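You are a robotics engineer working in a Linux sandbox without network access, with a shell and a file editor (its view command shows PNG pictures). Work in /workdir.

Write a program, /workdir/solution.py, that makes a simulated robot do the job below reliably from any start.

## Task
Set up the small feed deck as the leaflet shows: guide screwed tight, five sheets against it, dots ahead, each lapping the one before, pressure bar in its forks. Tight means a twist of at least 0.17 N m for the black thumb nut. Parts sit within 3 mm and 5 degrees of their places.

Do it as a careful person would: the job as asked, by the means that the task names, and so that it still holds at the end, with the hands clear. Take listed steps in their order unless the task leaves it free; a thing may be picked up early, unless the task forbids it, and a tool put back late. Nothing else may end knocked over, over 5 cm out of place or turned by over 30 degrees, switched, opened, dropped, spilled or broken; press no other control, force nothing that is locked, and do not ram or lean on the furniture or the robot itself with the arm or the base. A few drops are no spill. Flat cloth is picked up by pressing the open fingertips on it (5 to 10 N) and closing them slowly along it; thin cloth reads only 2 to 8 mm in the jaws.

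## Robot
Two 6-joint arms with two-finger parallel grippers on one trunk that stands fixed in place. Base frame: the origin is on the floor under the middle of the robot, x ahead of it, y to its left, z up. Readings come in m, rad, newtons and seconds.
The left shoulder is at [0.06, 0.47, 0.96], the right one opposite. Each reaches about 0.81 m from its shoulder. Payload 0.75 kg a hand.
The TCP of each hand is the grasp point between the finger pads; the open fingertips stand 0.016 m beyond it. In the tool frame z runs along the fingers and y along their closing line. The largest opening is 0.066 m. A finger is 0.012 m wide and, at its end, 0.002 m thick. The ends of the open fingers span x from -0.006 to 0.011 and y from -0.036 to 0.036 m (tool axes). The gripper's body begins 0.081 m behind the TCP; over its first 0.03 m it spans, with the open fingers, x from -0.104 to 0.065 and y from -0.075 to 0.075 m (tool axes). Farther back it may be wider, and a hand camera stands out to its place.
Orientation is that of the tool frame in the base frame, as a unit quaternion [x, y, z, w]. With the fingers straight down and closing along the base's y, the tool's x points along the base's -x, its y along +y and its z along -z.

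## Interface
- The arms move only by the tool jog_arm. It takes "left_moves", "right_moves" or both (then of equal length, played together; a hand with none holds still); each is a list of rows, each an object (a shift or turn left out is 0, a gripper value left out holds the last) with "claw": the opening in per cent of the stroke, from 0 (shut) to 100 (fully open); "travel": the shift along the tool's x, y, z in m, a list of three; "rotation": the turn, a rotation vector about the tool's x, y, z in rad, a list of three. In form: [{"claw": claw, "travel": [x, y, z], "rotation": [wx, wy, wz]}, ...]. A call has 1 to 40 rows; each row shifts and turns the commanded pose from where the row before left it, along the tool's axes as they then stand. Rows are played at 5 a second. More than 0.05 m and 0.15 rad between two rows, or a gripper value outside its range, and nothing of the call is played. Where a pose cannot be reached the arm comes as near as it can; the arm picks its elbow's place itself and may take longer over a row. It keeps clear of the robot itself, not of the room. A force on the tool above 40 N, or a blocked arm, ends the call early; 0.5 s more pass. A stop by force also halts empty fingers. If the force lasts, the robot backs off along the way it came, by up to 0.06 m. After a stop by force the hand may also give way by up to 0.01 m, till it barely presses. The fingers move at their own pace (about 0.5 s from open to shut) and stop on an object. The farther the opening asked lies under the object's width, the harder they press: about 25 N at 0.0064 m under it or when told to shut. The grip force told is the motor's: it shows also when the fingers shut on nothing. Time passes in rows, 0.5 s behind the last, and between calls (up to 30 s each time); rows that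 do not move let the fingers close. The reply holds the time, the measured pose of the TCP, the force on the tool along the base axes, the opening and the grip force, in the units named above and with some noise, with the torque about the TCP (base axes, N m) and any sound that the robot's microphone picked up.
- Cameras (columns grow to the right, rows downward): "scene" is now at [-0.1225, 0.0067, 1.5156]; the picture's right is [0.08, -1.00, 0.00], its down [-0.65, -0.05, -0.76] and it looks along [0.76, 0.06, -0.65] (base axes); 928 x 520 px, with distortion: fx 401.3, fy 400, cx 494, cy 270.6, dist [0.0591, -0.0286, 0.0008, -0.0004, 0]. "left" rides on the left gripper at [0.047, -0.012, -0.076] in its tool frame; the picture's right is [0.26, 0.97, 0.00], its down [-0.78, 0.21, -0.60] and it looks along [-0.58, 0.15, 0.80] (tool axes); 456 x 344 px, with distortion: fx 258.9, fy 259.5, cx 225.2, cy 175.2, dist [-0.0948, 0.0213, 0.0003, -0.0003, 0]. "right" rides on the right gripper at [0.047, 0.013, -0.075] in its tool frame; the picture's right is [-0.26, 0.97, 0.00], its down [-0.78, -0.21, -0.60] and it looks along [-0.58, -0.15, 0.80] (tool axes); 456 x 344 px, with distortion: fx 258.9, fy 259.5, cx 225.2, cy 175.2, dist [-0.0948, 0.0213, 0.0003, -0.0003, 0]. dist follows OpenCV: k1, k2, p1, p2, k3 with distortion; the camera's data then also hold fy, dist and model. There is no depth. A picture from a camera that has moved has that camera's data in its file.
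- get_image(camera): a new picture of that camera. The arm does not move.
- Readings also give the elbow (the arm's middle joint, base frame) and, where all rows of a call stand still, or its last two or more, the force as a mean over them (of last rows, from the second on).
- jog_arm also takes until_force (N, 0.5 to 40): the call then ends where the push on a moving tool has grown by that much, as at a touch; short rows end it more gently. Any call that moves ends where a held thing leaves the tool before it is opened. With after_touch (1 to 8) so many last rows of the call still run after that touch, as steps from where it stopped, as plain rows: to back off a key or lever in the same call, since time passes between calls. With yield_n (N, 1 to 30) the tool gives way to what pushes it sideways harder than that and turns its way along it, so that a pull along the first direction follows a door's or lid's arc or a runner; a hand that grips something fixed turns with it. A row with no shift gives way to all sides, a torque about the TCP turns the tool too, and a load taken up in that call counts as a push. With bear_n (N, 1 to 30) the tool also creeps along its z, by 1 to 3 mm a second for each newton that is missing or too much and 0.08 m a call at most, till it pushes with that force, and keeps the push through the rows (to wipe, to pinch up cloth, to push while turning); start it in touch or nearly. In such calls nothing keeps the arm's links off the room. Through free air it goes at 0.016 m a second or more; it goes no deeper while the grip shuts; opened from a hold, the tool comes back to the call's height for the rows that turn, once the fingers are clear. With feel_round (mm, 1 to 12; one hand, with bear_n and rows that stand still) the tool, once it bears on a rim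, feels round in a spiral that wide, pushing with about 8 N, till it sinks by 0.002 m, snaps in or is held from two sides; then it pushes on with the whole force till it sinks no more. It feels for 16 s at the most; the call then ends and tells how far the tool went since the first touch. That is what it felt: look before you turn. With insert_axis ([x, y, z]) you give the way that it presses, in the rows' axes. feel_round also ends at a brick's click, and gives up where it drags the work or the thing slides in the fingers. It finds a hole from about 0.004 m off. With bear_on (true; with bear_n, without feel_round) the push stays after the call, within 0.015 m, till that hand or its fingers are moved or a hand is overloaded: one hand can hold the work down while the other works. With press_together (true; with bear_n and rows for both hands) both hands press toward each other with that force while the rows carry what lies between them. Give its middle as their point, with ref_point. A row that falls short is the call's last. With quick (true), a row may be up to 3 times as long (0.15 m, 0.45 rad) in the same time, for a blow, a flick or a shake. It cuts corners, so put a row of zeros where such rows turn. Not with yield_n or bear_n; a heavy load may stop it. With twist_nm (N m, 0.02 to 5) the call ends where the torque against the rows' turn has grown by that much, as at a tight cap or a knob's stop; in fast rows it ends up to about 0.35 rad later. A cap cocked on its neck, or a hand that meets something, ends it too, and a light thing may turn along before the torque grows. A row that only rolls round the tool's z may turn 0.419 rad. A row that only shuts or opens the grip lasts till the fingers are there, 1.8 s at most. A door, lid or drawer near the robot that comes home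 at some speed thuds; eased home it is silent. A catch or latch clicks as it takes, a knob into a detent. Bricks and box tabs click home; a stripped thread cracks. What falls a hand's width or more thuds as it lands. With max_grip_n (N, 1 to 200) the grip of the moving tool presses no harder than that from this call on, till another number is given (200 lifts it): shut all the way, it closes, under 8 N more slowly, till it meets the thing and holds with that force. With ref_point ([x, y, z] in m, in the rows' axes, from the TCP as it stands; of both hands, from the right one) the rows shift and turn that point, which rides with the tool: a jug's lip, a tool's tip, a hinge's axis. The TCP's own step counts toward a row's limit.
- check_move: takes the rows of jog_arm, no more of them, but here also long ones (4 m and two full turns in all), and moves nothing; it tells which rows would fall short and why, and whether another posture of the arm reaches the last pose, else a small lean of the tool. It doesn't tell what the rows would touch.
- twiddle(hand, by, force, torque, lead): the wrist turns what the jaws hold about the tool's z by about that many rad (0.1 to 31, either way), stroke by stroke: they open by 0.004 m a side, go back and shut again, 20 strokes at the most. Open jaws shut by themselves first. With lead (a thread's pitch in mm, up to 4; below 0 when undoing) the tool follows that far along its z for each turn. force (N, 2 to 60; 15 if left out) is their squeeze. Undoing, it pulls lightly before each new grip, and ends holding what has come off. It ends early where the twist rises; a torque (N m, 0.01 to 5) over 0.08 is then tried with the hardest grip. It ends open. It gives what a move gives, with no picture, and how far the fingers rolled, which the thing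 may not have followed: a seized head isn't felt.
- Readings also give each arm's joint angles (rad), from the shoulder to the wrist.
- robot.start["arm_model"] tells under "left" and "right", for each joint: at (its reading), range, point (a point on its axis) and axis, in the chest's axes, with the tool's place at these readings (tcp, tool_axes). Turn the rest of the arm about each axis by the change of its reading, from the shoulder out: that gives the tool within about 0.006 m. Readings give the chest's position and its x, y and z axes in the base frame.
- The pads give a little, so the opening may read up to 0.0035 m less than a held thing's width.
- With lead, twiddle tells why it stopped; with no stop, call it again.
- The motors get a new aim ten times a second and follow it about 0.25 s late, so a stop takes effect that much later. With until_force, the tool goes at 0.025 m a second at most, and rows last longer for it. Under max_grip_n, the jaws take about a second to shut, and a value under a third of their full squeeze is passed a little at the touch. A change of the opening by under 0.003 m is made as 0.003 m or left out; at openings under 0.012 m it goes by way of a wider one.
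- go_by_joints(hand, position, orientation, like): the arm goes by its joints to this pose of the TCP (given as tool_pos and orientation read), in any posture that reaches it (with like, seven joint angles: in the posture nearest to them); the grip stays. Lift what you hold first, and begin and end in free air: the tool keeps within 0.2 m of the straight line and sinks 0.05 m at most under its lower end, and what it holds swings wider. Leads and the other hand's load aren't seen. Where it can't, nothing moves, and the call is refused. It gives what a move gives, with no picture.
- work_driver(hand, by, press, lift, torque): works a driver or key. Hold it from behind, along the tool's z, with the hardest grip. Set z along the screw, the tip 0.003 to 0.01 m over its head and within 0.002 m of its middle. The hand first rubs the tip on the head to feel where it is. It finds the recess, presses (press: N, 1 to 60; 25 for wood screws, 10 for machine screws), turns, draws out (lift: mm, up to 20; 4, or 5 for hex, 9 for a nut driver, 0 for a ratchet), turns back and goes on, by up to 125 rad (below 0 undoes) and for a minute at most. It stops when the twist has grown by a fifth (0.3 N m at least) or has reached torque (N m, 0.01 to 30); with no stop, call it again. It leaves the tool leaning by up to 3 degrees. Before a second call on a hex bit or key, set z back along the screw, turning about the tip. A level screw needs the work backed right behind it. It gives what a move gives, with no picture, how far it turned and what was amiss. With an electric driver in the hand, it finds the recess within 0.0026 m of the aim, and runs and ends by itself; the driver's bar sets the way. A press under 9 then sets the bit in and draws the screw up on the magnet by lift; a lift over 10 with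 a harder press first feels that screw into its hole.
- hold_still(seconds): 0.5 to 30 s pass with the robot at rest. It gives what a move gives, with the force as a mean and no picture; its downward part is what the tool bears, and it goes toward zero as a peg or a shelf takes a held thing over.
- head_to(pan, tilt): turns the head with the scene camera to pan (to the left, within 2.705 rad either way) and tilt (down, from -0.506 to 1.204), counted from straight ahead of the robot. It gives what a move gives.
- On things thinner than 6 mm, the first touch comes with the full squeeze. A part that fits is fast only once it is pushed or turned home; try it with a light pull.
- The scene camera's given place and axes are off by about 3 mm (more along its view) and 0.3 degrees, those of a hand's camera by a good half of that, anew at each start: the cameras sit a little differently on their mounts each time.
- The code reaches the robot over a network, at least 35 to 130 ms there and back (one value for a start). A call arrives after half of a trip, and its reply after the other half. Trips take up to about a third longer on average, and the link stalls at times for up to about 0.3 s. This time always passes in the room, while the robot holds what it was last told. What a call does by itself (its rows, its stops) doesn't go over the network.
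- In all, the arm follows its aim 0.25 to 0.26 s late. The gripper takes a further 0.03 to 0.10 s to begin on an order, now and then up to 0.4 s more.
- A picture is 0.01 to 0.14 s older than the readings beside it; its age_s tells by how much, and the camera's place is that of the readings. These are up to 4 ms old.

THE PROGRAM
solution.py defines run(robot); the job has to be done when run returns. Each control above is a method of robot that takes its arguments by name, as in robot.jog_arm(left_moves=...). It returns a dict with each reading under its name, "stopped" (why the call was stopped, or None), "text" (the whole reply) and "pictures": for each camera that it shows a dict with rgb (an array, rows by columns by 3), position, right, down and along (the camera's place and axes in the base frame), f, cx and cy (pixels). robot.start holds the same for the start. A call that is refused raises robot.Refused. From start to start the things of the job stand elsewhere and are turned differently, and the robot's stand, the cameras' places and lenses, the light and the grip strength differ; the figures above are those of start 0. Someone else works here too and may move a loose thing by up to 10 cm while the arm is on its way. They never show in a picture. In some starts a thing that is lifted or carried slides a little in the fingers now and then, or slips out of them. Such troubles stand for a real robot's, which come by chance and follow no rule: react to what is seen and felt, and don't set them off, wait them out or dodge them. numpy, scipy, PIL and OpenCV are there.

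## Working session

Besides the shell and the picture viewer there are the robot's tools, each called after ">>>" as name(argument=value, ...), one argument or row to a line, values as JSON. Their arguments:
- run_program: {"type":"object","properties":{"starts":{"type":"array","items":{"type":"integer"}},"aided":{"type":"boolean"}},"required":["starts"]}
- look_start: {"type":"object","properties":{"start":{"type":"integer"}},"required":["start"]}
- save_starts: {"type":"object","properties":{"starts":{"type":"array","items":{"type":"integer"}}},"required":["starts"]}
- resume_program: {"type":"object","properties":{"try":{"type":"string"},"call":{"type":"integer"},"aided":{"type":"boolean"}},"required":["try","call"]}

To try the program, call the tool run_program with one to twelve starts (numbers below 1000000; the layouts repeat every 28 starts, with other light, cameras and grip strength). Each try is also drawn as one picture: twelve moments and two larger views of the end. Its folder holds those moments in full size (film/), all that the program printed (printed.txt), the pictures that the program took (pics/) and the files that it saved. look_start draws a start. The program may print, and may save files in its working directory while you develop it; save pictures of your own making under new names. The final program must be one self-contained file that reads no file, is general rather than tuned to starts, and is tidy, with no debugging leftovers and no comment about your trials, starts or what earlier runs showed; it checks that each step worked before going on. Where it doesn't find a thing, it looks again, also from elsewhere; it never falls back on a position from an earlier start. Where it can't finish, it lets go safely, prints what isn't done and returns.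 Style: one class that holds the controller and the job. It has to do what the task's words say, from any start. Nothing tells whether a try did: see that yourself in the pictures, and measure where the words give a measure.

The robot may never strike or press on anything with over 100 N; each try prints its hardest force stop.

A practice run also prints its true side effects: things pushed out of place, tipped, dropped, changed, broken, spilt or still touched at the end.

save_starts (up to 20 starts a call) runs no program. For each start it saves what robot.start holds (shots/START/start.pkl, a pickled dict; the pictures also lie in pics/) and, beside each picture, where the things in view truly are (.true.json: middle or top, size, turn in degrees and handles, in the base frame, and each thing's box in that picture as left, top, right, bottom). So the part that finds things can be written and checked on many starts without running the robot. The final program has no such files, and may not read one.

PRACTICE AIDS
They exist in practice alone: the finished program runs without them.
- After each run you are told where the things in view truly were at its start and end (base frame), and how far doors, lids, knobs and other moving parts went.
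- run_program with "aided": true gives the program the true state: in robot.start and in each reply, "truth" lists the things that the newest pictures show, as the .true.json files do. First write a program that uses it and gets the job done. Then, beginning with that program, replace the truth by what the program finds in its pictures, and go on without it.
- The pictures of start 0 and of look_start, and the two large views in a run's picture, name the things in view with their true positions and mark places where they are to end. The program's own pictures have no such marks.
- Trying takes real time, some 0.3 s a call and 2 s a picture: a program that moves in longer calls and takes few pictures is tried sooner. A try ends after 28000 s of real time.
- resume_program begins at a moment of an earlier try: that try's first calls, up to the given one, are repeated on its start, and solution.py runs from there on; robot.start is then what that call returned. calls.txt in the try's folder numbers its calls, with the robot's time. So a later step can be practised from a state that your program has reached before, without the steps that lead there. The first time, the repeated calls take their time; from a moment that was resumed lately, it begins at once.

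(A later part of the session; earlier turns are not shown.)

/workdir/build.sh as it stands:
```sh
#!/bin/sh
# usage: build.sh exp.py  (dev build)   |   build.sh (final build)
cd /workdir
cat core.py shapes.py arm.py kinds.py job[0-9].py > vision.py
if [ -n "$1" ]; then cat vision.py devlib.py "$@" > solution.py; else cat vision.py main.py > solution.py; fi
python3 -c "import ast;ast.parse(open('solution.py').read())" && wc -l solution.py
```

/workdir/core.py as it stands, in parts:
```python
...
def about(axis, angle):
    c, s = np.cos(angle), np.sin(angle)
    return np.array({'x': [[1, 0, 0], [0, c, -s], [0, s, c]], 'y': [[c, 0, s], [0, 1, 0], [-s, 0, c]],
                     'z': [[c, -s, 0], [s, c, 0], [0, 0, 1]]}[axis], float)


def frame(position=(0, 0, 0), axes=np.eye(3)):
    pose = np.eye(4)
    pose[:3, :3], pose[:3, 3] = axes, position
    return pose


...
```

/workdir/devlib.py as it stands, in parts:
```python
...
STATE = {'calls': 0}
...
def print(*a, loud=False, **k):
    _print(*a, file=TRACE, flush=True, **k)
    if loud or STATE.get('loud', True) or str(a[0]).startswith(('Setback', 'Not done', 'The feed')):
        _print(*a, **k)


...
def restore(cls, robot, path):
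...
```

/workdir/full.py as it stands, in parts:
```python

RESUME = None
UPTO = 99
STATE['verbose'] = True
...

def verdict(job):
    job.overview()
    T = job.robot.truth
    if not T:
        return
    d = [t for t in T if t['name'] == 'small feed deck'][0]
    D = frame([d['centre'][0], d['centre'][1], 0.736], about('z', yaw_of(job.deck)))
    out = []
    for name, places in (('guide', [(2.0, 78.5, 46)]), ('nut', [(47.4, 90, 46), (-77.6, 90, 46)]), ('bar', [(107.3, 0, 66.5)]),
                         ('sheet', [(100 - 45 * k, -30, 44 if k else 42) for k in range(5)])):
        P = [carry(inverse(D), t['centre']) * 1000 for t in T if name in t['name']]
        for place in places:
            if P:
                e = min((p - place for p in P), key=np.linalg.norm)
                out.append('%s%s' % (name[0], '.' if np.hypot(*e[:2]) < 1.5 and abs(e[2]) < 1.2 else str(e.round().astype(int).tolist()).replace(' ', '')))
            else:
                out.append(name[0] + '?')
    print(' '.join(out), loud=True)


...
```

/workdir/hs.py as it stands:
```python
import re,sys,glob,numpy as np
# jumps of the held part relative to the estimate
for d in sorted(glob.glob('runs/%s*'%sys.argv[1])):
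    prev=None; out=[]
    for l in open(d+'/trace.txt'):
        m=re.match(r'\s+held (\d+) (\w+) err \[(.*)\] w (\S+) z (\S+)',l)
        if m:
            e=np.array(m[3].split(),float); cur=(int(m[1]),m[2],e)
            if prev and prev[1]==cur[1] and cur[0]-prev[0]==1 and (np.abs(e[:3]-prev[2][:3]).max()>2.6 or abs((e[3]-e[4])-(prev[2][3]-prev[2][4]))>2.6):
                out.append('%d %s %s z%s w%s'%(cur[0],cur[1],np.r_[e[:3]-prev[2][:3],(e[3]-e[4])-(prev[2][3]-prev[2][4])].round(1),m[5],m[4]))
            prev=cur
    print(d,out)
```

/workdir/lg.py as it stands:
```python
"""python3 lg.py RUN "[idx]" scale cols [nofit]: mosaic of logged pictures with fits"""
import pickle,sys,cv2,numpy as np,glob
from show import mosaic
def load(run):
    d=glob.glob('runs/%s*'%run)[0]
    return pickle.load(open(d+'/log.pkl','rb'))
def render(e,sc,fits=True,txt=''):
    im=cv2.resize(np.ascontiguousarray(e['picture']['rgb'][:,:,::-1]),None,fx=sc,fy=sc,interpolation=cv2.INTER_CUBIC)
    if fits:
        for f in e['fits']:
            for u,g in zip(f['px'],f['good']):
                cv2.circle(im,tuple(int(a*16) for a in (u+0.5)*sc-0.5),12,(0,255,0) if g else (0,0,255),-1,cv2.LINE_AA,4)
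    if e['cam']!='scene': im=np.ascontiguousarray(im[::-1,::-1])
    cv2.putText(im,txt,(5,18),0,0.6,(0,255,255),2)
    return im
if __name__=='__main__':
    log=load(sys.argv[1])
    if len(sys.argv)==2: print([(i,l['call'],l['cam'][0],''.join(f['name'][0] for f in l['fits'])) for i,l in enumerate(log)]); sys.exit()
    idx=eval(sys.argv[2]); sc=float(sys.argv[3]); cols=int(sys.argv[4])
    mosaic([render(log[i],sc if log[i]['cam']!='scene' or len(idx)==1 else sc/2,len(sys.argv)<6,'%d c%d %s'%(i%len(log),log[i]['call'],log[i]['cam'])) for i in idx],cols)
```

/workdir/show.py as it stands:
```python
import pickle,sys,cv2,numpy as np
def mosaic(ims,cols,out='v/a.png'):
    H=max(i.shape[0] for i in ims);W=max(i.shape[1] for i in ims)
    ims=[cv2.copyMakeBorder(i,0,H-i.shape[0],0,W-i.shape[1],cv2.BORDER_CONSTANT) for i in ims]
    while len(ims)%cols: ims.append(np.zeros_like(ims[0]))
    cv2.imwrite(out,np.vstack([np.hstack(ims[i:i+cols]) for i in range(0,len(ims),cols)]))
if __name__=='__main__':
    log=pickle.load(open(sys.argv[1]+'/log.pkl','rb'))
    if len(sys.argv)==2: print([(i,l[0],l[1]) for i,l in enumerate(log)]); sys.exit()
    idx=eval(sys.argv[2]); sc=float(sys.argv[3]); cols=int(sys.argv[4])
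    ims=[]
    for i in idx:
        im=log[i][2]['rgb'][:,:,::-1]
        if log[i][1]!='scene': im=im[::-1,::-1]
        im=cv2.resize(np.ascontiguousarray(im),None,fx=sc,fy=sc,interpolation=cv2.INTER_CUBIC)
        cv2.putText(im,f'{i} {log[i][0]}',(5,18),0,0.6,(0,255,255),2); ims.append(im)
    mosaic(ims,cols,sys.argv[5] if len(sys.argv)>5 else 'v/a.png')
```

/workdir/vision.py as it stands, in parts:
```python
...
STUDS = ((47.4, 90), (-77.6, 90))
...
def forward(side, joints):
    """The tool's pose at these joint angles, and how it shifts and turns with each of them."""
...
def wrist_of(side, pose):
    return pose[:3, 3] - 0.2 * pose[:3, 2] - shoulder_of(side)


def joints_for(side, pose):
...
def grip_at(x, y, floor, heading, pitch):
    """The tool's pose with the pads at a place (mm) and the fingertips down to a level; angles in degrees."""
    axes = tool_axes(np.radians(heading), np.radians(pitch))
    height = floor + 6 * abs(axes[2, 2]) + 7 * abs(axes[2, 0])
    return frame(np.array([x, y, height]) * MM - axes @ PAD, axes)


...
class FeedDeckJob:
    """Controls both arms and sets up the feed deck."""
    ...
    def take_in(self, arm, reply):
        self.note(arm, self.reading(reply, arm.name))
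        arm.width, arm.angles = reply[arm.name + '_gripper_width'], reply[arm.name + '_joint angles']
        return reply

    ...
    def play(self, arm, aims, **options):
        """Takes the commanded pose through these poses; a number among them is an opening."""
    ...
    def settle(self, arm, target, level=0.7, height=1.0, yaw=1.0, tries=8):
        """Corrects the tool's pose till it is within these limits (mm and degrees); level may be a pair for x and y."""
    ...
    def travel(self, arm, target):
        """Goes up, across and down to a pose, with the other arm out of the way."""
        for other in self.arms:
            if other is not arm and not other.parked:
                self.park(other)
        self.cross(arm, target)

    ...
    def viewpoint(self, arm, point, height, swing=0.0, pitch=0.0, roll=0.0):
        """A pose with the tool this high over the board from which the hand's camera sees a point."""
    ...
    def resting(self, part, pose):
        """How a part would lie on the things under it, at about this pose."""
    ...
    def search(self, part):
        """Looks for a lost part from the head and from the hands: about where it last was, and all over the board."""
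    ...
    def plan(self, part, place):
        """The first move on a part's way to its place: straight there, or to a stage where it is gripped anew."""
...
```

View /workdir/v/a.png

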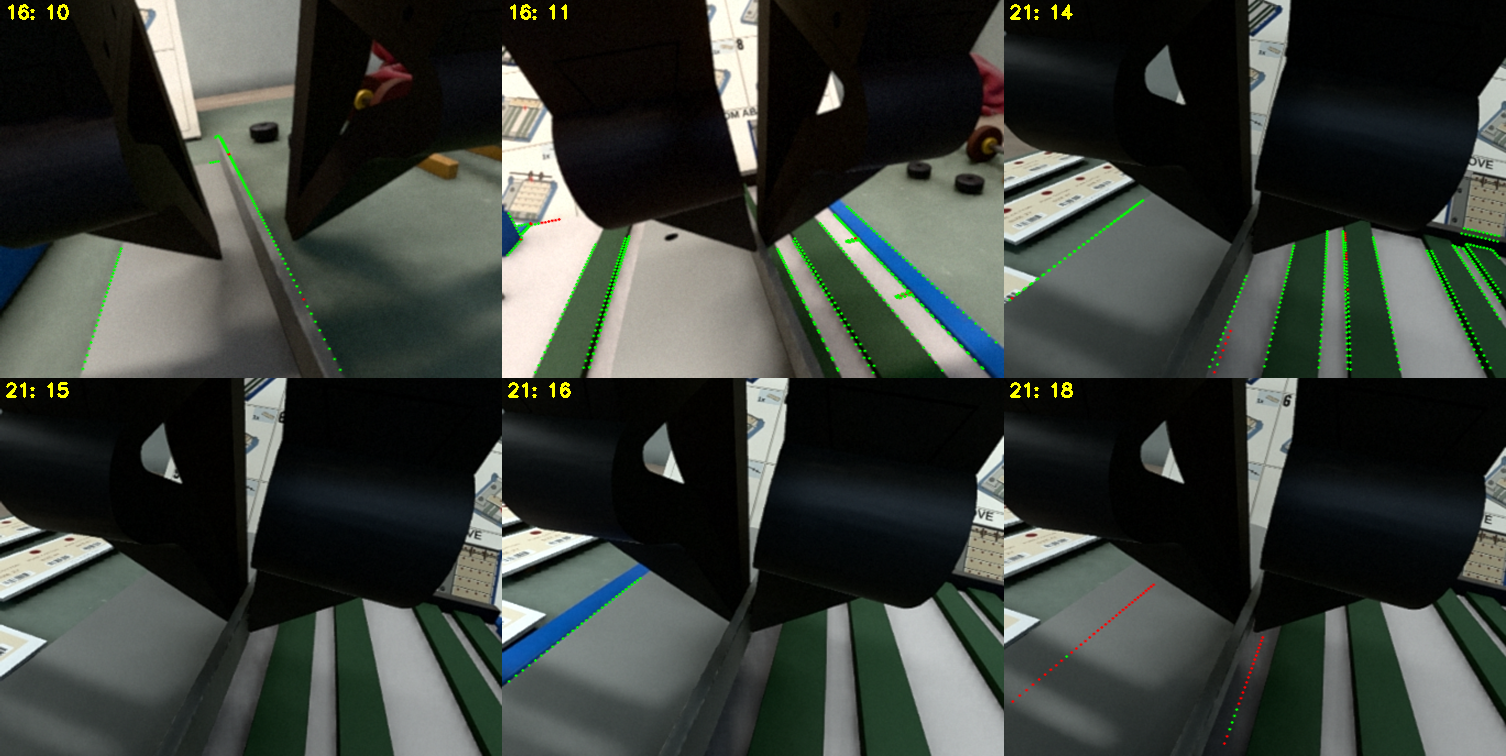

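```bash
cd /workdir && python3 hs.py 038 | cut -c1-420; for s in 15 12; do echo == $s; grep -v "pic \|settle\|stroke" runs/038_start$s/trace.txt | grep -B3 -A9 "slipped out" | grep "held [0-9]\|Setback\|inspect\|plan " | cut -c1-165 | head -42; done
```

```text
runs/038_start0 ['67 guide [-1.  -0.2 -0.3 -2.7] z39 w2.5', '85 nut [ 0.3 -2.7 -0.5 -0.4] z83 w23.8', '295 nut [-0.2  0.5  0.  -3.3] z45 w23.5', '430 sheet [-3.5  0.4  0.5  0.5] z72 w53.6', '591 sheet [ 0.4 -3.3 -0.6 -0.1] z79 w53.6', '650 bar [-0.7  0.  -0.7 -8.4] z100 w7.0']
runs/038_start1 ['70 guide [-1.4  0.2 -0.5 -2.9] z40 w2.2', '71 guide [-1.1  1.1 -0.7  2.8] z24 w2.2', '160 nut [-0.8  0.2  0.3 -3. ] z44 w23.8', '281 nut [ 0.3  0.2  0.1 -3.4] z45 w23.4', '491 bar [ -1.1   0.9  -2.3 -18.8] z109 w6.8']
runs/038_start12 ['610 sheet [-61.3  -0.3 -62.1 -17.5] z103 w25.7', '637 sheet [-48.2  -9.2 -58.2 -20.4] z100 w31.4', '668 sheet [ 0.1  0.1 -0.1  4.1] z75 w53.5', '862 sheet [ 0.8  1.5  1.2 -2.7] z81 w53.5', '928 sheet [  -0.7    2.9 -111.1   -0.7] z119 w24.5']
runs/038_start15 ['65 guide [-0.8  1.2 -6.9  0.4] z66 w0.0', '115 guide [-0.1 -0.9  1.5  4. ] z50 w3.7', '162 nut [ 0.4  0.1  0.9 -7.1] z47 w23.3', '243 nut [ 2.2 -1.7 -3.5  0.3] z83 w23.3', '253 nut [ 0.5 -1.   0.6  9.4] z56 w23.5', '406 sheet [-0.7 -3.4  0.  -0.1] z68 w53.6', '409 sheet [ -2.7  -2.  -11.4  -5.1] z67 w30.3', '486 bar [  -4.6    0.4 -104.5   28.3] z126 w0.0', '505 bar [-4.600e+00  2.000e+00 -1.035e+0
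runs/038_start16 ['47 guide [  0.3   0.3 -12.9   0.2] z71 w2.2', '149 guide [-4.4  1.6 -1.6 -1.1] z326 w2.3']
runs/038_start21 ['107 guide [-0.5  0.8  2.3  4. ] z52 w3.6', '108 guide [-0.4  0.1 -0.4 -3.1] z52 w2.9', '134 guide [ 0.9 -0.8 -1.9  7.6] z74 w2.6', '135 guide [ 2.6 -2.4 -5.7 -4.3] z78 w2.4', '136 guide [-0.6  0.7  0.9 -5.6] z62 w2.4', '138 guide [-0.8 -0.6 -0.2 -3.3] z54 w2.4', '139 guide [-0.3  0.3 -0.7 -3.3] z49 w2.4', '177 guide [-0.3 -0.8  0.6  3. ] z52 w3.1', '241 guide [ 0.7 -0.7 -0.2 -2.8] z53 w2.4', '312 g
runs/038_start23 ['99 nut [-1.4 -1.5  4.7 -2.9] z40 w23.6', '357 sheet [ 0.3 -1.  -3.1  3.9] z71 w53.6', '551 bar [ -1.8  -0.1  -1.7 -10.2] z100 w6.8']
runs/038_start9 ['46 guide [-3.3 -0.5 -0.5 -0.7] z68 w2.5', '125 nut [-3.  -0.7 -0.5  0.2] z83 w23.9', '135 nut [ 0.1  0.1  0.8 -3.6] z44 w23.6', '328 sheet [-3.   4.3 -0.2 -0.9] z87 w53.6']
== 15
         held 65 guide err [ -1.8   0.3 -25.8   0.    1.  -90.    0.3] w 0.0 z 66
Setback: the guide slipped out of the fingers.
  [72-72] plan left cost 0.0 staged False grip [  2. -26.  22.   0. 180.   0.] end [ 2.4 78.5 37.   0.   0.   0. ]
  [73-74] inspect guide [ -5.14 -29.03  41.28   0.67   0.03   0.19] est [370.15  19.27 773.99] true [([0.371, 0.021, 0.787], -90.0, 0)]
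         held 84 guide err [ -0.3  -0.3   0.2   1.    1.4 -90.    0.3] w 2.4 z 63
         held 85 guide err [  0.1  -0.8   1.3   1.    1.  -90.    0.4] w 2.4 z 75
         held 408 sheet err [  2.   -0.4 -12.6   8.    8.5 -90.  -90. ] w 51.7 z 66
         held 409 sheet err [ -0.7  -2.4 -24.    3.    8.6 -91.  -89.7] w 30.3 z 67
Setback: the sheet slipped out of the fingers.
  [416-416] plan left cost 8.2 staged False grip [  2.    0.   17.5   0.  180.    0. ] end [-35.36 -29.8   44.67   2.6   -2.6  -89.97]
  [417-418] inspect sheet [-37.12 -35.81  44.08   2.66  -2.38 -90.78] est [338.19  12.41 776.79] true [([0.34, 0.013, 0.78], -91.0, 3)]
         held 430 sheet err [ -0.2   0.6  -1.6   3.    3.1 -91.  -90.4] w 53.6 z 64
         held 431 sheet err [ -0.2   0.5  -1.8   3.    3.3 -90.  -89.6] w 53.6 z 78
         held 486 bar err [  -4.3   -0.2 -103.6   32.     0.5   -2.    -0.3] w 0.0 z 126
Setback: the bar slipped out of the fingers.
  [493-493] plan right cost 1.1 staged False grip [  30.3     0.      7.75   -0.   -160.     -0.  ] end [107.3    0.    66.    12.56 -12.56 -89.36]
  [494-495] inspect bar [  19.94 -348.93   21.06   -1.9     0.6    -1.84] est [ 396.   -300.57  753.78] true [([0.398, -0.3, 0.758], -2.0, 32)]
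         held 504 bar err [-0.2  0.2  0.7 34.   2.4 -2.  -2. ] w 7.1 z 42
         held 505 bar err [  -4.8    2.2 -102.8   34.     2.3    0.    -1.7] w 0.0 z 125
Setback: the bar slipped out of the fingers.
  [512-512] plan right cost 1.1 staged False grip [  30.3     0.      7.75   -0.   -160.     -0.  ] end [107.3    0.    66.    12.56 -12.56 -89.36]
  [513-514] inspect bar [  15.06 -348.94   21.15   -1.91    0.52    0.06] est [ 391.12 -300.59  753.86] true [([0.393, -0.299, 0.758], 0.0, 34)]
         held 522 bar err [ 0.  -1.3 -0.1 42.   2.4  0.  -0. ] w 7.0 z 45
         held 523 bar err [  1.8   0.8  -6.3  32.   15.  -90.  -89.7] w 7.1 z 89
== 12
         held 610 sheet err [-61.2   0.6 -62.3   0.   18.1 -91.  -89.7] w 25.7 z 103
Setback: the sheet slipped out of the fingers.
  [617-617] plan right cost 4.7 staged False grip [   4.9    -0.     15.54 -169.14    0.     61.56] end [ 98.16 -29.8   52.4   15.69 -15.69 -89.  ]
  [618-619] inspect sheet [ 17.11 -32.1   41.11   0.26   0.17 -91.92] est [ 584.36 -129.81  775.55] true [([0.592, -0.133, 0.778], -91.0, 0)]
         held 636 sheet err [ -2.1   0.6  -0.6   1.    0.9 -92.  -91.5] w 53.5 z 59
         held 637 sheet err [-50.3  -8.6 -58.8   0.   20.3 -92.  -89. ] w 31.4 z 100
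Setback: the sheet slipped out of the fingers.
  [644-644] plan right cost 5.7 staged False grip [   4.9    -0.     15.54 -169.14    0.     61.56] end [ 98.16 -29.8   52.4   15.69 -15.69 -89.  ]
  [645-646] inspect sheet [ 46.21 -35.23  41.13   0.3    0.05 -92.41] est [ 613.48 -132.68  775.58] true [([0.621, -0.136, 0.778], -92.0, 0)]
         held 660 sheet err [  1.8   1.6   0.    0.    0.2 -92.  -92.1] w 53.5 z 65
         held 661 sheet err [  2.    1.3   1.2  20.   20.5 -89.  -88.8] w 53.5 z 87
  [805-806] inspect sheet [-99.91 -36.18  42.     0.12  -0.28 -90.35] est [ 467.38 -134.94  776.45] true [([0.475, -0.138, 0.778], -90.0, 0)]
         held 816 sheet err [ -0.4  -0.7 -24.8   0.    0.  -91.  -90.2] w 34.2 z 65
Setback: the sheet slipped out of the fingers.
  [823-823] plan right cost 0.6 staged False grip [  10.12   -0.     15.02 -179.01    0.     18.82] end [  9.4  -29.8   47.03   6.53  -6.53 -89.83]
  [824-825] inspect sheet [-100.28  -37.45   43.77   -1.     -0.81  -91.99] est [ 467.02 -136.22  778.21] true [([0.475, -0.138, 0.778], -91.0, 0)]
         held 834 sheet err [ -0.7   0.1  -1.4   0.    1.4 -91.  -91.4] w 53.5 z 61
         held 835 sheet err [ -0.4   0.7  -1.5   8.    7.8 -89.  -89.1] w 53.5 z 76
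         held 928 sheet err [  -3.3    3.  -110.7    0.     0.3   -2.    -2.3] w 24.5 z 119
Setback: the sheet slipped out of the fingers.
  [935-935] plan left cost 4.6 staged False grip [-49.9    0.    15.54   0.   140.     0.  ] end [-81.05 -29.8   49.36  10.45 -10.45 -89.56]
  [936-937] inspect sheet [113.69 250.97  10.14  -0.39  -0.29  -2.45] est [678.39 154.12 744.59] true [([0.684, 0.152, 0.746], -2.0, 0)]
         held 947 sheet err [-2.6  1.4 -0.8  1.   0.8 -2.  -2.4] w 53.6 z 27
         held 948 sheet err [ -0.2   2.2  -0.5  14.   13.8 -89.  -89.6] w 53.6 z 86
```

```bash
cd /workdir && cat > sh.py <<'E'
import re,sys,glob,numpy as np
np.set_printoptions(suppress=True,precision=1,linewidth=200)
for d in sorted(glob.glob('runs/%s*'%sys.argv[1])):
    held=settle=plan=None; k=None
    for l in open(d+'/trace.txt'):
        if m:=re.match(r'#### step (\d+)',l): k=int(m[1])-6
        if m:=re.match(r'\s+held (\d+) sheet err \[(.*)\] w',l): held=np.array(m[2].split(),float)[:3]
        if m:=re.search(r'settle (\w+) \[(.*)\]',l): settle=np.array(m[2].split(),float)
        if m:=re.search(r'plan (\w+) cost .* grip \[(.*)\] end \[(.*)\]',l): plan=(m[1][0],np.array(m[2].split(),float),np.array(m[3].split(),float))
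        if m:=re.search(r'confirm sheet \[(.*?)\] est',l):
            e=np.array(m[1].split(),float)
            print(d[9:],k,plan[0],'gx%3.0f roll %2.0f z %.0f'%(plan[1][0],plan[2][3]*1.27,plan[2][2]),'held err',held,'settle',settle[[0,1,2,5]],'seen',e[:2]-[100-45*k,-30])
E
python3 sh.py 038
```

```text
start0 0 r gx  4 roll 15 z 50 held err [-0.1 -0.4 -0.9] settle [-0.3 -0.4 -0.5  0. ] seen [-0.1  0.6]
start0 1 r gx  4 roll  8 z 47 held err [-0.4 -1.1 -0.9] settle [ 0.3  0.5  0.5 -0.1] seen [-0.9 -0.1]
start0 2 r gx  0 roll  8 z 47 held err [-0.6 -0.5 -1.5] settle [ 0.5 -0.9  0.2 -0.1] seen [ 0.1 -0.4]
start0 3 l gx-50 roll 13 z 49 held err [-0.9 -0.2  0.5] settle [ 0.4 -0.8  0.   0.1] seen [-0.3  0.4]
start0 4 l gx-15 roll 13 z 49 held err [-0.8 -0.4  0.2] settle [ 0.3 -0.3 -1.8 -0.1] seen [-0.1  0.8]
start1 0 l gx-33 roll 15 z 53 held err [ 0.1 -0.8 -1.1] settle [-0.3 -1.1  0.3 -0.1] seen [-0.7  0.6]
start1 1 l gx-15 roll  8 z 47 held err [-0.4 -1.3 -1.6] settle [-0.5 -0.3 -0.7 -0.5] seen [-1.4  1.5]
start1 2 l gx -4 roll  8 z 47 held err [-0.4 -0.4 -1.1] settle [-0.6  0.1 -1.2  0.1] seen [-1.5  1.8]
start1 3 l gx -2 roll  8 z 47 held err [ 0.7 -1.6 -1. ] settle [ 0.3  0.6 -1.3  0.1] seen [0.2 1.4]
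start1 4 l gx -0 roll  8 z 47 held err [ 0.7 -0.5 -1.3] settle [-0.7 -0.2 -1.   0.2] seen [-0.9  0.7]
start12 0 r gx 15 roll 20 z 52 held err [-0.5  1.7  0.9] settle [ 0.4 -1.6  0.4  0. ] seen [-0.2  0.5]
start12 1 r gx  4 roll 13 z 49 held err [-0.4  1.2 -1.1] settle [ 0.4 -1.7 -0.6  0.2] seen [0.1 0.4]
start12 2 r gx 10 roll  8 z 47 held err [-1.1  0.5  0.5] settle [ 0.4 -0.7  0.1 -0. ] seen [-0.  -0.3]
start12 3 r gx -2 roll  8 z 47 held err [-0.8  0.9 -1.3] settle [ 0.3 -1.6  0.  -0.3] seen [-0.2 -0.4]
start15 0 l gx -0 roll 10 z 48 held err [-0.1 -0.5 -0.7] settle [-0.2 -1.6  0.6 -0.1] seen [-0.2 -0.6]
start15 1 l gx  2 roll  8 z 47 held err [ 0.1 -1.  -1.2] settle [ 0.6 -0.1 -0.1  0.1] seen [-0.   0.4]
start15 2 l gx  2 roll  8 z 47 held err [-1.  -0.3 -1.1] settle [-0.3 -0.8 -1.3  0.2] seen [-1.   0.3]
start15 3 l gx  2 roll  3 z 45 held err [ 0.6 -0.9 -0.7] settle [-0.1 -0.1 -0.3  0.4] seen [-0.5  0.9]
start15 4 l gx  2 roll  8 z 47 held err [-0.2 -0.8 -0.9] settle [-0.1 -0.1 -0.5  0.1] seen [-0.6  0.7]
start23 0 r gx  5 roll 15 z 50 held err [ 0.4  1.9 -0.2] settle [ 0.2 -0.6 -1.2 -0.2] seen [-1.2  1.2]
start23 1 r gx  4 roll  8 z 47 held err [0.2 0.7 0.1] settle [-0.5  0.3 -0.4  0.3] seen [-0.9  0.8]
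start23 2 l gx-15 roll 18 z 52 held err [ 0.4 -0.4 -1.1] settle [-1.1  0.4 -1.6 -0.1] seen [-1.4  1.2]
start23 3 l gx-15 roll  8 z 47 held err [-0.1 -0.5 -0.2] settle [-0.1  0.3 -2.   0.3] seen [-1.1  1.7]
start23 4 l gx -4 roll  8 z 47 held err [ 0.2 -0.4 -0.7] settle [-1.3 -0.8 -0.6  0.2] seen [3. 1.]
start9 0 r gx -2 roll 10 z 48 held err [-0.7 -1.   0.1] settle [-0.  -1.4 -0.1  0.1] seen [-1.4 -0.5]
start9 1 l gx-15 roll  8 z 47 held err [ 0.7 -0.9 -1. ] settle [ 0.4  0.6 -1.3 -0.1] seen [-0.1  1.9]
start9 2 l gx-14 roll  8 z 47 held err [ 0.2 -0.9 -0.7] settle [-0.1  0.5 -1.5 -0.1] seen [-0.9  1.6]
start9 3 l gx-12 roll  8 z 47 held err [-0.1 -0.2 -0.7] settle [ 0.2  0.  -0.5 -0.2] seen [-0.1  1.1]
start9 4 l gx -2 roll  8 z 47 held err [-0.6 -1.3 -1. ] settle [-0.2  0.2 -1.3  0. ] seen [-1.1  1.5]
```

```bash
cd /workdir && f=runs/038_start12/trace.txt; grep -n "plan_strokes\|nut was not" $f | cut -c1-120; n=$(grep -n "Setback: the nut was not" $f | head -1 | cut -d: -f1); sed -n "$((n-7)),$((n))p" $f | cut -c1-170; echo ...; n=$(grep -n "Setback: the sheet is not where" $f | head -1 | cut -d: -f1);  sed -n "$((n-12)),$((n+60))p" $f | grep -v "scene fit" | cut -c1-175 | head -40; python3 lg.py 038_start12 | tail -c 420
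```

```text
172:  [95-95] plan_strokes right pitch 42 from 57 to 21
229:Setback: the nut was not between the fingers.
232:  [227-227] plan_strokes right pitch 42 from 57 to 21
269:Setback: the nut was not between the fingers.
272:  [322-322] plan_strokes right pitch 42 from 57 to 21
378:  [474-474] plan_strokes right pitch 25 from 105 to -15
397:Setback: the nut was not between the fingers.
400:  [510-510] plan_strokes right pitch 25 from 105 to -15
  [204-206] settle True [-0.66  0.04 -0.11  0.02  0.11  0.47]
  [207-208] stroke turns 2.40 False [] w 23.4 miss [-0.06  0.64  0.64] F [-7.1, -7.8, 0.5] T [0.2, 0.01, 0.09]
  [209-213] settle False [-1.59 -0.24 -5.17  0.09  0.19  0.28]
  [214-215] stroke turns 2.50 False [] w 23.4 miss [-2.97 -0.43 -5.81] F [-1.9, -3.1, -0.3] T [0.11, 0.12, 0.09]
  [216-217] settle True [0.25 0.05 1.16 0.2  0.09 0.37]
  [218-219] stroke turns 2.61 False [] w 23.8 miss [-0.52  0.57 -0.2 ] F [-8.7, -10.4, 2.5] T [0.22, 0.06, 0.06]
  [220-224] settle False [ 2.6   1.92  7.8   0.27 -0.54  0.19]
Setback: the nut was not between the fingers.
...
         held 960 sheet err [ -0.6   1.4  -0.4  13.   13.4 -89.  -89.5] w 53.6 z 50
         held 961 sheet err [ -0.4   1.3  -0.4  13.   13.2 -89.  -89.5] w 53.6 z 50
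         held 962 sheet err [  0.1   1.    0.   14.   13.6 -89.  -89.9] w 53.6 z 49
         held 963 sheet err [  0.1   1.5  -0.   13.   13.3 -89.  -89.9] w 53.6 z 49
         held 964 sheet err [  1.    1.1  -0.4  13.   13.  -89.  -89.8] w 53.6 z 49
  [959-964] settle False [-2.52 -1.26 -0.36 -0.18  0.32 -0.34]
  [964-966] let_go 
      pic 83 left fit DECK share 0.33 n 63 rms 0.45 step [ 0.29  0.93 -0.31  0.17 -0.29 -0.08] sd [0.27 0.47 0.37 0.13 0.09 0.1 ]
      pic 83 left fit SHEET share 0.18 n 59 rms 0.29 step [-5.3  -3.73  5.31  0.14 -0.6  -1.91] sd [0.12 1.02 0.64 0.22 0.67 0.13]
      pic 83 left fit SHEET share 0.33 n 118 rms 0.29 step [ 4.63 -3.09  1.09 -0.33 -0.07 -1.8 ] sd [0.07 1.54 0.81 0.28 0.67 0.09]
  [967-968] inspect raised the sheet is not where it should be
  [966-968] confirm raised the sheet is not where it should be
Setback: the sheet is not where it should be.
  [968-970] let_go 
  [968-970] recover 
  [970-973] search 
  [973-973] plan right cost 8.2 staged False grip [ -2.    0.   17.5 180.   -0.    0. ] end [-80.36 -29.8   44.67   2.6   -2.6  -89.97]
  [973-974] travel 
      pic 85 right fit DECK share 0.93 n 346 rms 0.52 step [0.09 0.02 0.04 0.04 0.02 0.18] sd [0.25 0.3  0.41 0.13 0.11 0.08]
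      pic 85 right fit SHEET share 0.84 n 184 rms 0.49 step [ 1.39  1.64 -2.79 -0.69  0.29 -0.76] sd [0.07 0.13 0.33 0.32 0.66 0.09]
      pic 85 right fit SHEET share 0.84 n 184 rms 0.48 step [ 3.21 -0.18 -2.78 -0.7   0.29 -0.77] sd [0.07 0.13 0.33 0.32 0.66 0.09]
  [974-975] inspect sheet [-79.29 -31.02  45.2    0.06  -0.04 -92.03] est [ 487.95 -129.6   779.65] true [([0.495, -0.132, 0.78], -91.0, 3)]
  [976-977] settle True [ 0.24  0.16 -0.01  0.41 -0.14 -0.48]
  [978-979] settle True [ 0.36  0.61  0.33  0.28 -0.1   0.13]
      pic 86 right fit SHEET share 0.73 n 147 rms 0.47 step [ 0.16  0.3  -0.89  0.18 -0.    0.09] sd [0.05 0.1  0.14 0.14 0.29 0.07]
  [980-983] settle True [-0.98 -0.07  0.21 -0.06  0.23  0.04]
  [973-985] pick raised the sheet was not between the fingers
Setback: the sheet was not between the fingers.
  [985-987] let_go 
  [985-987] recover 
  [987-990] search 
  [990-990] plan right cost 8.2 staged False grip [ -2.    0.   17.5 180.   -0.    0. ] end [-80.36 -29.8   44.67   2.6   -2.6  -89.97]
  [990-991] travel 
      pic 88 right fit DECK share 0.92 n 339 rms 0.54 step [ 0.02 -0.05  0.07  0.02  0.07  0.15] sd [0.24 0.41 0.44 0.13 0.11 0.08]
      pic 88 right fit SHEET share 0.81 n 184 rms 0.43 step [ 1.62  1.56 -3.15 -0.7   0.36 -0.75] sd [0.06 0.15 0.3  0.29 0.66 0.09]
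      pic 88 right fit SHEET share 0.81 n 184 rms 0.43 step [ 3.39 -0.2  -3.16 -0.7   0.37 -0.75] sd [0.06 0.15 0.3  0.29 0.66 0.09]
  [991-992] inspect sheet [-81.8  -31.1   44.95   0.02   0.13 -91.68] est [ 485.45 -129.7   779.4 ] true [([0.493, -0.132, 0.78], -91.0, 3)]
  [993-993] settle True [ 1.2  -0.13  0.57  0.16  0.19 -0.04]
  [994-995] settle True [-0.18  0.58  0.07  0.04 -0.27  0.06]
      pic 89 right fit SHEET share 0.71 n 144 rms 0.43 step [ 0.31 -0.02 -0.5   0.1   0.01  0.09] sd [0.05 0.1  0.15 0.14 0.29 0.07]
21, 'l', 'S'), (78, 935, 's', 'SSSSSSSS'), (79, 937, 'l', 'DSS'), (80, 945, 'l', 'S'), (81, 949, 'l', 'DSS'), (82, 957, 'l', 'DSS'), (83, 968, 'l', 'DSS'), (84, 973, 's', 'SSSSSSSSSSSSSSSS'), (85, 975, 'r', 'DSS'), (86, 980, 'r', 'S'), (87, 990, 's', 'SSSSSSSSSSSSSSSS'), (88, 992, 'r', 'DSS'), (89, 996, 'r', 'S'), (90, 1007, 's', 'SSSSSSSSSSSSSSSS'), (91, 1009, 'r', 'DSS'), (92, 1014, 'r', 'S'), (93, 1026, 's', '')]
```

```bash
cd /workdir && python3 lg.py 038_start12 "[81,82,83,85,86,88]" 1.1 3
```

```text
(no output)
```

View /workdir/v/a.png

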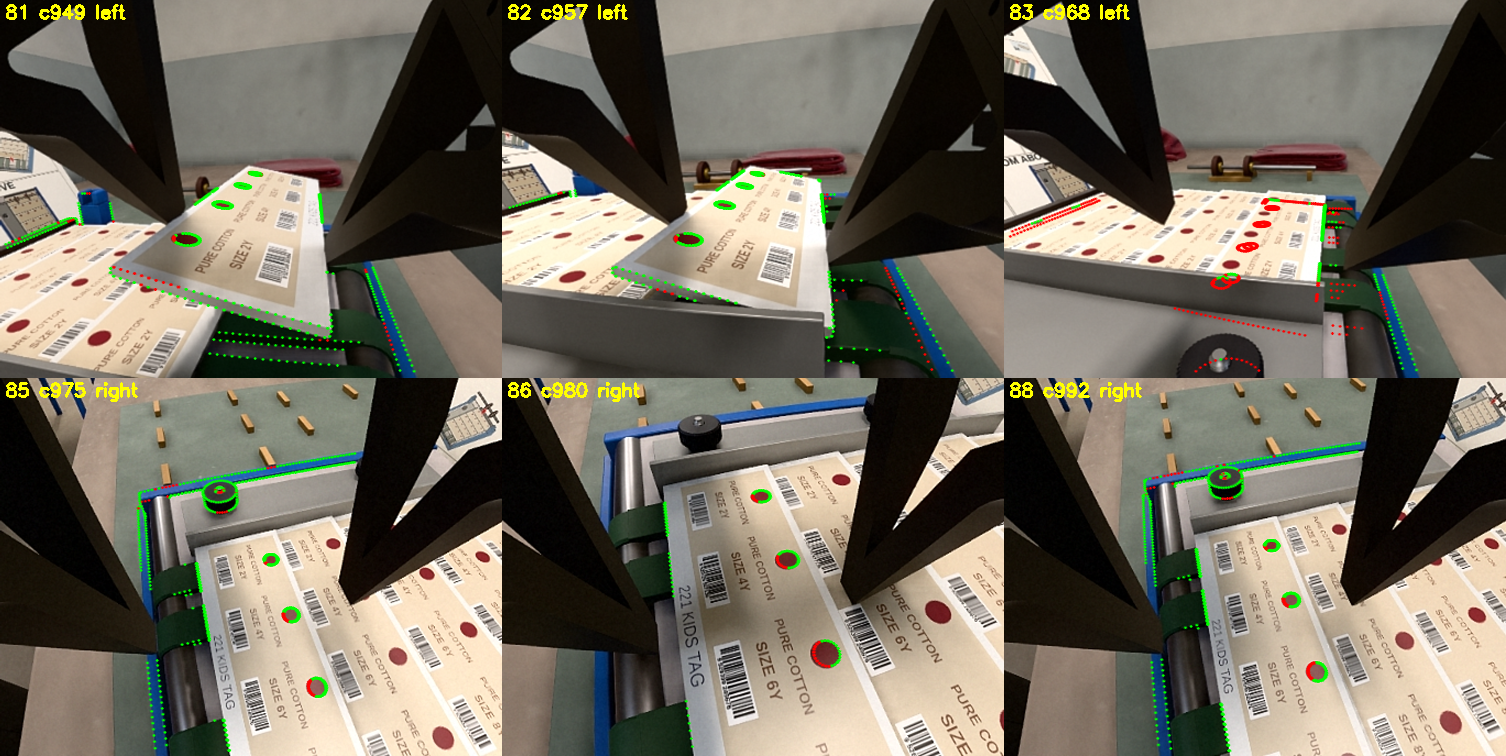

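```bash
cd /workdir
grep "checkpoint 3" runs/038_start12/trace.txt; python3 - <<'E'
s=open('/workdir/full.py').read()
s=s.replace("RESUME = None","RESUME = ('/workdir/runs/038_start12/ck_3.pkl', 3)").replace("UPTO = 99","UPTO = 4")
s=s.replace('''def verdict(job):''','''_steer = FeedDeckJob.steer


def steer(self, arm, path, **options):
    lead = arm.lead
    r = _steer(self, arm, path, **options)
    J = [j for j in path if not np.isscalar(j)]
    if J:
        now = joints_for(arm.side, arm.read)
        f = lambda v: str((1000 * v).round().astype(int).tolist()).replace(' ', '')
        print('         steer %d want %s miss %s lead %s way %s reach %.0f' % (STATE['calls'], f(J[-1] - r[1]), f(now - J[-1]), f(lead), f(r[2] / 1000), 1000 * np.linalg.norm(wrist_of(arm.side, arm.aim))))
    return r


FeedDeckJob.steer = steer


def verdict(job):''')
open('/workdir/full.py','w').write(s)
E
./build.sh full.py
```

```text
== checkpoint 3 at call 95, t 164
1730 solution.py
```

>>> resume_program(
  try="runs/038_start12",
  call=95,
  aided=true,
)

```text
start 12: the program ran to its end; ended at 644 s after 343 calls; force stops 0; side effects: none; picture: runs/039_start12/film.png
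truly, at the start (base frame, m): small feed deck middle [0.575, -0.1, 0.774], turned -89.0 degrees; aluminium guide middle [0.572, -0.295, 0.746], turned -89.0 degrees; small tag sheet middle [0.509, 0.089, 0.746], turned 3.0 degrees; small tag sheet middle [0.508, 0.173, 0.746], turned 0.0 degrees; small tag sheet middle [0.507, 0.257, 0.746], turned 2.0 degrees; small tag sheet middle [0.688, 0.149, 0.746], turned -1.0 degrees; small tag sheet middle [0.687, 0.233, 0.746], turned 2.0 degrees; pressure bar middle [0.604, -0.449, 0.758], turned 1.0 degrees; black thumb nut middle [0.426, -0.425, 0.743], turned -171.0 degrees; black thumb nut middle [0.556, -0.396, 0.743], turned -51.0 degrees
truly, at the end (base frame, m): small feed deck middle [0.575, -0.1, 0.774], turned -89.0 degrees; aluminium guide middle [0.577, -0.023, 0.782], turned -89.0 degrees; small tag sheet middle [0.508, 0.089, 0.746], turned 3.0 degrees; small tag sheet middle [0.508, 0.173, 0.746], turned 0.0 degrees; small tag sheet middle [0.507, 0.257, 0.746], turned 2.0 degrees; small tag sheet middle [0.688, 0.149, 0.746], turned -1.0 degrees; small tag sheet middle [0.687, 0.233, 0.746], turned 2.0 degrees; pressure bar middle [0.604, -0.449, 0.758], turned 1.0 degrees; black thumb nut middle [0.426, -0.425, 0.743], turned -171.0 degrees; black thumb nut middle [0.621, -0.01, 0.782], turned -72.0 degrees; folded red t-shirt middle [0.531, -0.625, 0.761], turned -89.0 degrees; folded red t-shirt middle [0.53, -0.633, 0.74], turned -91.0 degrees
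Setback: the nut was not between the fingers.
done [3]
g[1,-2,0] n. n[124,0,0] b[-81,-349,-44] s[-165,220,-32] s[-120,220,-34] s[-75,220,-34] s[-30,220,-34] s[15,220,-34]
calls 438 pictures 4 cpu 3 t 644
```

```bash
cd /workdir && f=runs/039_start12/trace.txt; n=$(grep -n "Setback: the nut was not" $f | head -1 | cut -d: -f1); sed -n "$((n-26)),$((n))p" $f | cut -c1-150 | sed 's/^ *//'; grep "stroke " $f | tail -4 | cut -c1-150
```

```text
steer 188 want [0,2,3,-15,0,16] miss [0,-1,1,3,2,-2] lead [0,-35,0,11,-3,-9] way [0,1,1,-1,0,1] reach 591
[184-188] settle True [-0.71  0.22  0.15  0.15 -0.06 -0.36]
steer 190 want [144,4,-9,-815,4,1223] miss [-1,6,-19,24,21,-16] lead [0,-35,0,8,-3,-8] way [1,1,-1,-1,1,1] reach 592
[189-190] stroke turns 1.90 False [] w 23.4 miss [-1.23  0.03 -0.38] F [-10.9, -11.1, 1.5] T [0.17, 0.04, 0.07]
steer 191 want [-143,-2,10,788,-14,-1211] miss [-1,1,-14,-11,9,8] lead [0,-35,0,8,-3,-8] way [-1,1,-1,1,1,-1] reach 593
steer 192 want [0,3,5,9,0,0] miss [1,5,-9,-3,17,3] lead [1,-35,3,18,-5,-14] way [0,1,1,1,0,0] reach 592
steer 193 want [-2,0,0,8,-9,-18] miss [1,0,-4,9,-1,1] lead [1,-37,10,20,-16,-14] way [-1,0,0,1,-1,-1] reach 593
steer 194 want [-2,0,4,-10,2,0] miss [1,0,4,10,-3,-9] lead [0,-37,10,18,-15,-14] way [-1,0,1,-1,1,0] reach 592
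steer 195 want [-2,-1,0,-3,0,0] miss [2,2,-4,-11,-1,7] lead [-1,-37,7,10,-13,-14] way [-1,-1,0,-1,0,0] reach 593
[191-195] settle True [ 0.65  0.13  0.06 -0.31 -0.23  0.63]
steer 197 want [146,-11,25,-818,-21,1246] miss [-5,-7,12,26,-15,-17] lead [-2,-38,7,14,-13,-14] way [1,1,-1,-1,1,1] reach 592
[196-197] stroke turns 2.00 False [] w 23.8 miss [-0.25  0.76  0.11] F [-6.4, -6.2, -0.3] T [0.14, -0.01, 0.06]
steer 198 want [-139,11,-20,786,22,-1209] miss [-4,1,-17,-8,8,6] lead [-2,-38,7,14,-13,-14] way [-1,1,-1,1,1,-1] reach 592
steer 199 want [3,2,9,7,0,-8] miss [-1,-1,-4,6,0,-8] lead [1,-39,9,20,-15,-19] way [1,1,1,1,0,-1] reach 592
steer 200 want [0,1,4,-1,0,0] miss [1,0,0,8,3,0] lead [2,-38,12,20,-15,-12] way [0,1,1,0,0,0] reach 592
steer 201 want [-1,0,0,-9,-2,0] miss [1,-1,7,-5,-6,4] lead [2,-38,13,16,-15,-12] way [-1,0,0,-1,-1,0] reach 592
steer 202 want [0,-1,-2,2,0,0] miss [0,1,0,6,-2,-4] lead [1,-38,13,19,-15,-12] way [0,-1,-1,1,0,0] reach 592
[198-202] settle True [-0.39  0.95 -0.25  0.16 -0.06  0.33]
steer 204 want [145,-4,12,-819,-11,1235] miss [-4,1,-8,26,1,-12] lead [1,-39,12,19,-15,-12] way [1,1,-1,-1,1,1] reach 592
[203-204] stroke turns 2.10 False [] w 23.9 miss [0.38 1.03 1.07] F [-2.0, -3.1, 0.8] T [0.11, 0.12, 0.05]
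steer 205 want [-140,3,0,786,6,-1215] miss [0,-8,6,5,-6,-1] lead [1,-39,12,19,-15,-12] way [-1,1,-1,1,1,-1] reach 592
steer 206 want [2,3,5,-9,-4,7] miss [1,1,9,4,-6,1] lead [1,-32,8,15,-10,-11] way [1,1,1,-1,-1,1] reach 591
steer 207 want [0,-2,-6,-6,1,0] miss [2,-3,-2,1,0,-3] lead [1,-33,0,11,-6,-12] way [0,-1,-1,-1,0,0] reach 592
steer 208 want [-2,2,3,-4,0,9] miss [2,3,8,-6,-2,6] lead [1,-32,2,11,-6,-12] way [-1,1,1,-1,0,1] reach 591
steer 209 want [-1,-3,-7,4,0,0] miss [1,-2,-25,-4,9,1] lead [-1,-32,-5,11,-6,-16] way [-1,-1,-1,1,0,0] reach 592
[205-209] settle False [ 3.14  2.96 11.06  0.59 -1.08 -0.6 ]
Setback: the nut was not between the fingers.
  [415-416] stroke turns 6.49 False [] w 23.1 miss [1.07 0.85 2.96] F [-7.7, -8.4, 4.6] T [0.2, 0.06, 0.12]
  [422-423] stroke turns 6.54 True [] w 23.4 miss [-1.65 -0.94 -3.95] F [2.7, 3.3, -0.6] T [-0.25, -0.05, -0.15]
  [425-426] stroke turns 6.61 True [] w 23.2 miss [1.51 1.59 1.41] F [4.0, 3.1, 0.1] T [-0.23, 0.0, -0.15]
  [426-427] stroke turns 6.64 False [] w 23.6 miss [0.94 0.43 1.76] F [-8.1, -8.5, 2.2] T [0.14, 0.03, 0.32]
```

```bash
cd /workdir && cat > e19.py <<'E'


def dev_run(robot):
    job = restore(FeedDeckJob, robot, '/workdir/runs/038_start12/ck_3.pkl')
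    arm = job.arms[1]
    nut = [p for p in job.parts if p.task == STUDS[0]][0]
    tool = nut.pose @ frame(axes=about('z', np.radians(55))) @ grip_at(0, 0, 40, 0, 44)
    job.travel(arm, tool)
    base = joints_for(1, arm.aim)
    print('reach', np.linalg.norm(wrist_of(1, arm.aim)), base)
    rng = np.random.default_rng(1)
    f = lambda v: str((1000 * v).round().astype(int).tolist()).replace(' ', '')
    for mode in ('jog', 'joints', 'jog'):
        res = []
        t0 = robot.last['time_s']
        for sign in (1, -1):
            for i in range(9):
                k = i if sign > 0 else 8 - i
                q = base + (k - 4 + (0 if i else -4 * sign)) * np.array([0.002, -0.005, 0.007, 0.006, 0.004, 0.008])
                aim = forward(1, q)[0]
                if mode == 'jog':
                    job.play(arm, [aim])
                else:
                    job.take_in(arm, robot.go_by_joints(hand='right', position=aim[:3, 3].tolist(), like=list(arm.angles), orientation=Rotation.from_matrix(aim[:3, :3]).as_quat().tolist()))
                    arm.aim = aim
                if i:
                    res.append(q - joints_for(1, arm.read))
        res = np.array(res)
        print(mode, 't %.0f' % (robot.last['time_s'] - t0), 'up', f(res[:8].mean(0)), f(res[:8].std(0)), 'down', f(res[8:].mean(0)), f(res[8:].std(0)))
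        print('   elbow', f(res[:, 2]), 'q4', f(res[:, 3]))
E
./build.sh e19.py
```

```text
1621 solution.py
```

>>> resume_program(
  try="runs/038_start12",
  call=95,
)

```text
start 12: the program ran to its end; ended at 212 s after 55 calls; force stops 0; side effects: none; picture: runs/040_start12/film.png
truly, at the start (base frame, m): small feed deck middle [0.575, -0.1, 0.774], turned -89.0 degrees; aluminium guide middle [0.572, -0.295, 0.746], turned -89.0 degrees; small tag sheet middle [0.509, 0.089, 0.746], turned 3.0 degrees; small tag sheet middle [0.508, 0.173, 0.746], turned 0.0 degrees; small tag sheet middle [0.507, 0.257, 0.746], turned 2.0 degrees; small tag sheet middle [0.688, 0.149, 0.746], turned -1.0 degrees; small tag sheet middle [0.687, 0.233, 0.746], turned 2.0 degrees; pressure bar middle [0.604, -0.449, 0.758], turned 1.0 degrees; black thumb nut middle [0.426, -0.425, 0.743], turned -171.0 degrees; black thumb nut middle [0.556, -0.396, 0.743], turned -51.0 degrees
truly, at the end (base frame, m): small feed deck middle [0.575, -0.1, 0.774], turned -89.0 degrees; aluminium guide middle [0.577, -0.022, 0.782], turned -89.0 degrees; small tag sheet middle [0.509, 0.089, 0.746], turned 3.0 degrees; small tag sheet middle [0.508, 0.173, 0.746], turned 0.0 degrees; small tag sheet middle [0.507, 0.257, 0.746], turned 2.0 degrees; small tag sheet middle [0.688, 0.149, 0.746], turned -1.0 degrees; small tag sheet middle [0.687, 0.233, 0.746], turned 2.0 degrees; pressure bar middle [0.604, -0.449, 0.758], turned 1.0 degrees; black thumb nut middle [0.426, -0.425, 0.743], turned -171.0 degrees; black thumb nut middle [0.622, -0.01, 0.788], turned -66.0 degrees; feed deck board middle [0.68, -0.099, 0.742], turned -89.0 degrees; feed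 deck leaflet middle [0.856, -0.098, 0.869], turned -89.0 degrees
reach 0.5815233309742946 [ 0.59  1.03  0.77  0.48  0.61 -0.55]
jog t 15 up [5,-47,6,13,-8,-5] [1,6,6,4,3,6] down [-6,-24,8,10,-18,-17] [1,2,6,5,4,6]
   elbow [-6,3,4,11,5,10,12,12,-4,8,11,8,7,4,11,17] q4 [12,13,14,17,3,15,14,17,7,5,12,10,2,13,15,19]
joints t 15 up [6,-44,-5,2,-2,6] [1,2,4,5,5,4] down [-5,-13,-15,-1,-7,-5] [1,3,4,4,3,6]
   elbow [-3,-8,-3,-6,0,-13,-8,-4,-16,-14,-6,-21,-15,-13,-15,-19] q4 [9,6,-4,-3,4,1,7,-2,6,1,-4,-2,-3,3,4,-8]
jog t 16 up [6,-44,-1,5,-4,5] [1,2,3,4,2,4] down [-6,-16,-9,4,-7,-8] [1,2,5,3,4,6]
   elbow [5,-2,2,-6,-2,0,-1,-3,-15,-19,-5,-10,-6,-7,-7,-7] q4 [3,3,3,5,6,6,13,-2,7,1,5,2,5,8,3,1]
calls 150 pictures 0 cpu 0 t 212
```

```bash
cd /workdir
for s in 037_start3 037_start12 037_start16 037_start21 038_start0 038_start1 038_start9 038_start12 038_start15 038_start23; do echo "$s: $(awk '/step 1 /,/step 2 /' runs/$s/trace.txt | grep "droop\|lower held\|Setback" | sed -E 's/.*droop (.{4}).*/D\1/; s/.*lower held \[ *([-0-9.]+) +([-0-9.]+) +([-0-9]+).*w ([0-9.]+).*/\3:\4/; s/Setback.*/!!/' | tr '\n' ' ')"; done; awk '/step 1 /,/step 2 /' runs/038_start9/trace.txt | grep "held [0-9]" | sed -n '3p;8p;12p;16p;20p;24p;28p;32p' | cut -c1-100
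```

```text
037_start3: D-0.0 53:2.3 51:2.3 50:2.3 48:2.3 D1.78 36:2.3 
037_start12: D-0.0 53:2.3 52:2.3 51:2.3 51:2.3 D-0.4 39:2.3 
037_start16: !! 44:2.3 D-0.4 54:2.3 53:2.4 51:2.3 46:2.3 D-0.1 37:2.3 
037_start21: 41:2.4 D-0.0 53:2.4 52:2.4 51:2.4 47:2.4 D0.00 37:2.4 
038_start0: D0.09 53:2.3 55:2.3 52:2.5 48:2.3 D1.32 36:2.3 
038_start1: D0.06 54:2.2 48:2.2 53:2.2 !! 4:2.2 D0.07 52:2.2 52:2.2 51:2.2 45:2.2 D-0.1 37:2.2 
038_start9: D0.05 55:2.5 51:2.5 50:2.5 48:2.5 D-2.1 37:2.5 !! D-1.6 52:2.5 52:2.5 53:2.5 47:2.5 D-4.2 38:2.5 
038_start12: D0.12 54:2.4 51:2.4 51:2.3 45:2.3 D0.00 37:2.4 
038_start15: 41:2.4 !!   [87-88] droop nan 52:2.4 51:2.4 50:2.4 49:2.4 D0.19 D-0.0 54:2.6 53:2.7 52:2.7 49:3.7   [116-117] droop nan D-0.9 52:2.4 51:2.4 50:2.4 49:2.4 D-0.2 36:2.4 
038_start23: D0.10 53:2.3 53:2.3 53:2.3 45:2.3 D0.06 36:2.3 
         held 48 guide err [ -0.4  -0.4  -0.8   1.    0.5 -88.    1.7] w 2.5 z 62
         held 54 guide err [ -0.6   0.2  -0.5   1.    0.4 -88.    1.3] w 2.5 z 55
         held 58 guide err [ -0.9  -0.1  -0.9   0.    0.2 -88.    1.1] w 2.5 z 53
         held 62 guide err [ -0.7  -0.5  -0.3   0.    0.2 -88.    1.2] w 2.5 z 51
         held 67 guide err [ -0.4  -0.1  -0.6   0.    0.4 -88.    1.5] w 2.5 z 42
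         held 86 guide err [ -0.2  -1.1  -1.5   1.    0.8 -88.    1.9] w 2.5 z 55
         held 92 guide err [ -0.3  -0.3  -1.5   2.    0.1 -88.    1.5] w 2.5 z 63
         held 96 guide err [ -0.7   0.2  -1.4   1.    0.3 -88.    1.4] w 2.5 z 53
```

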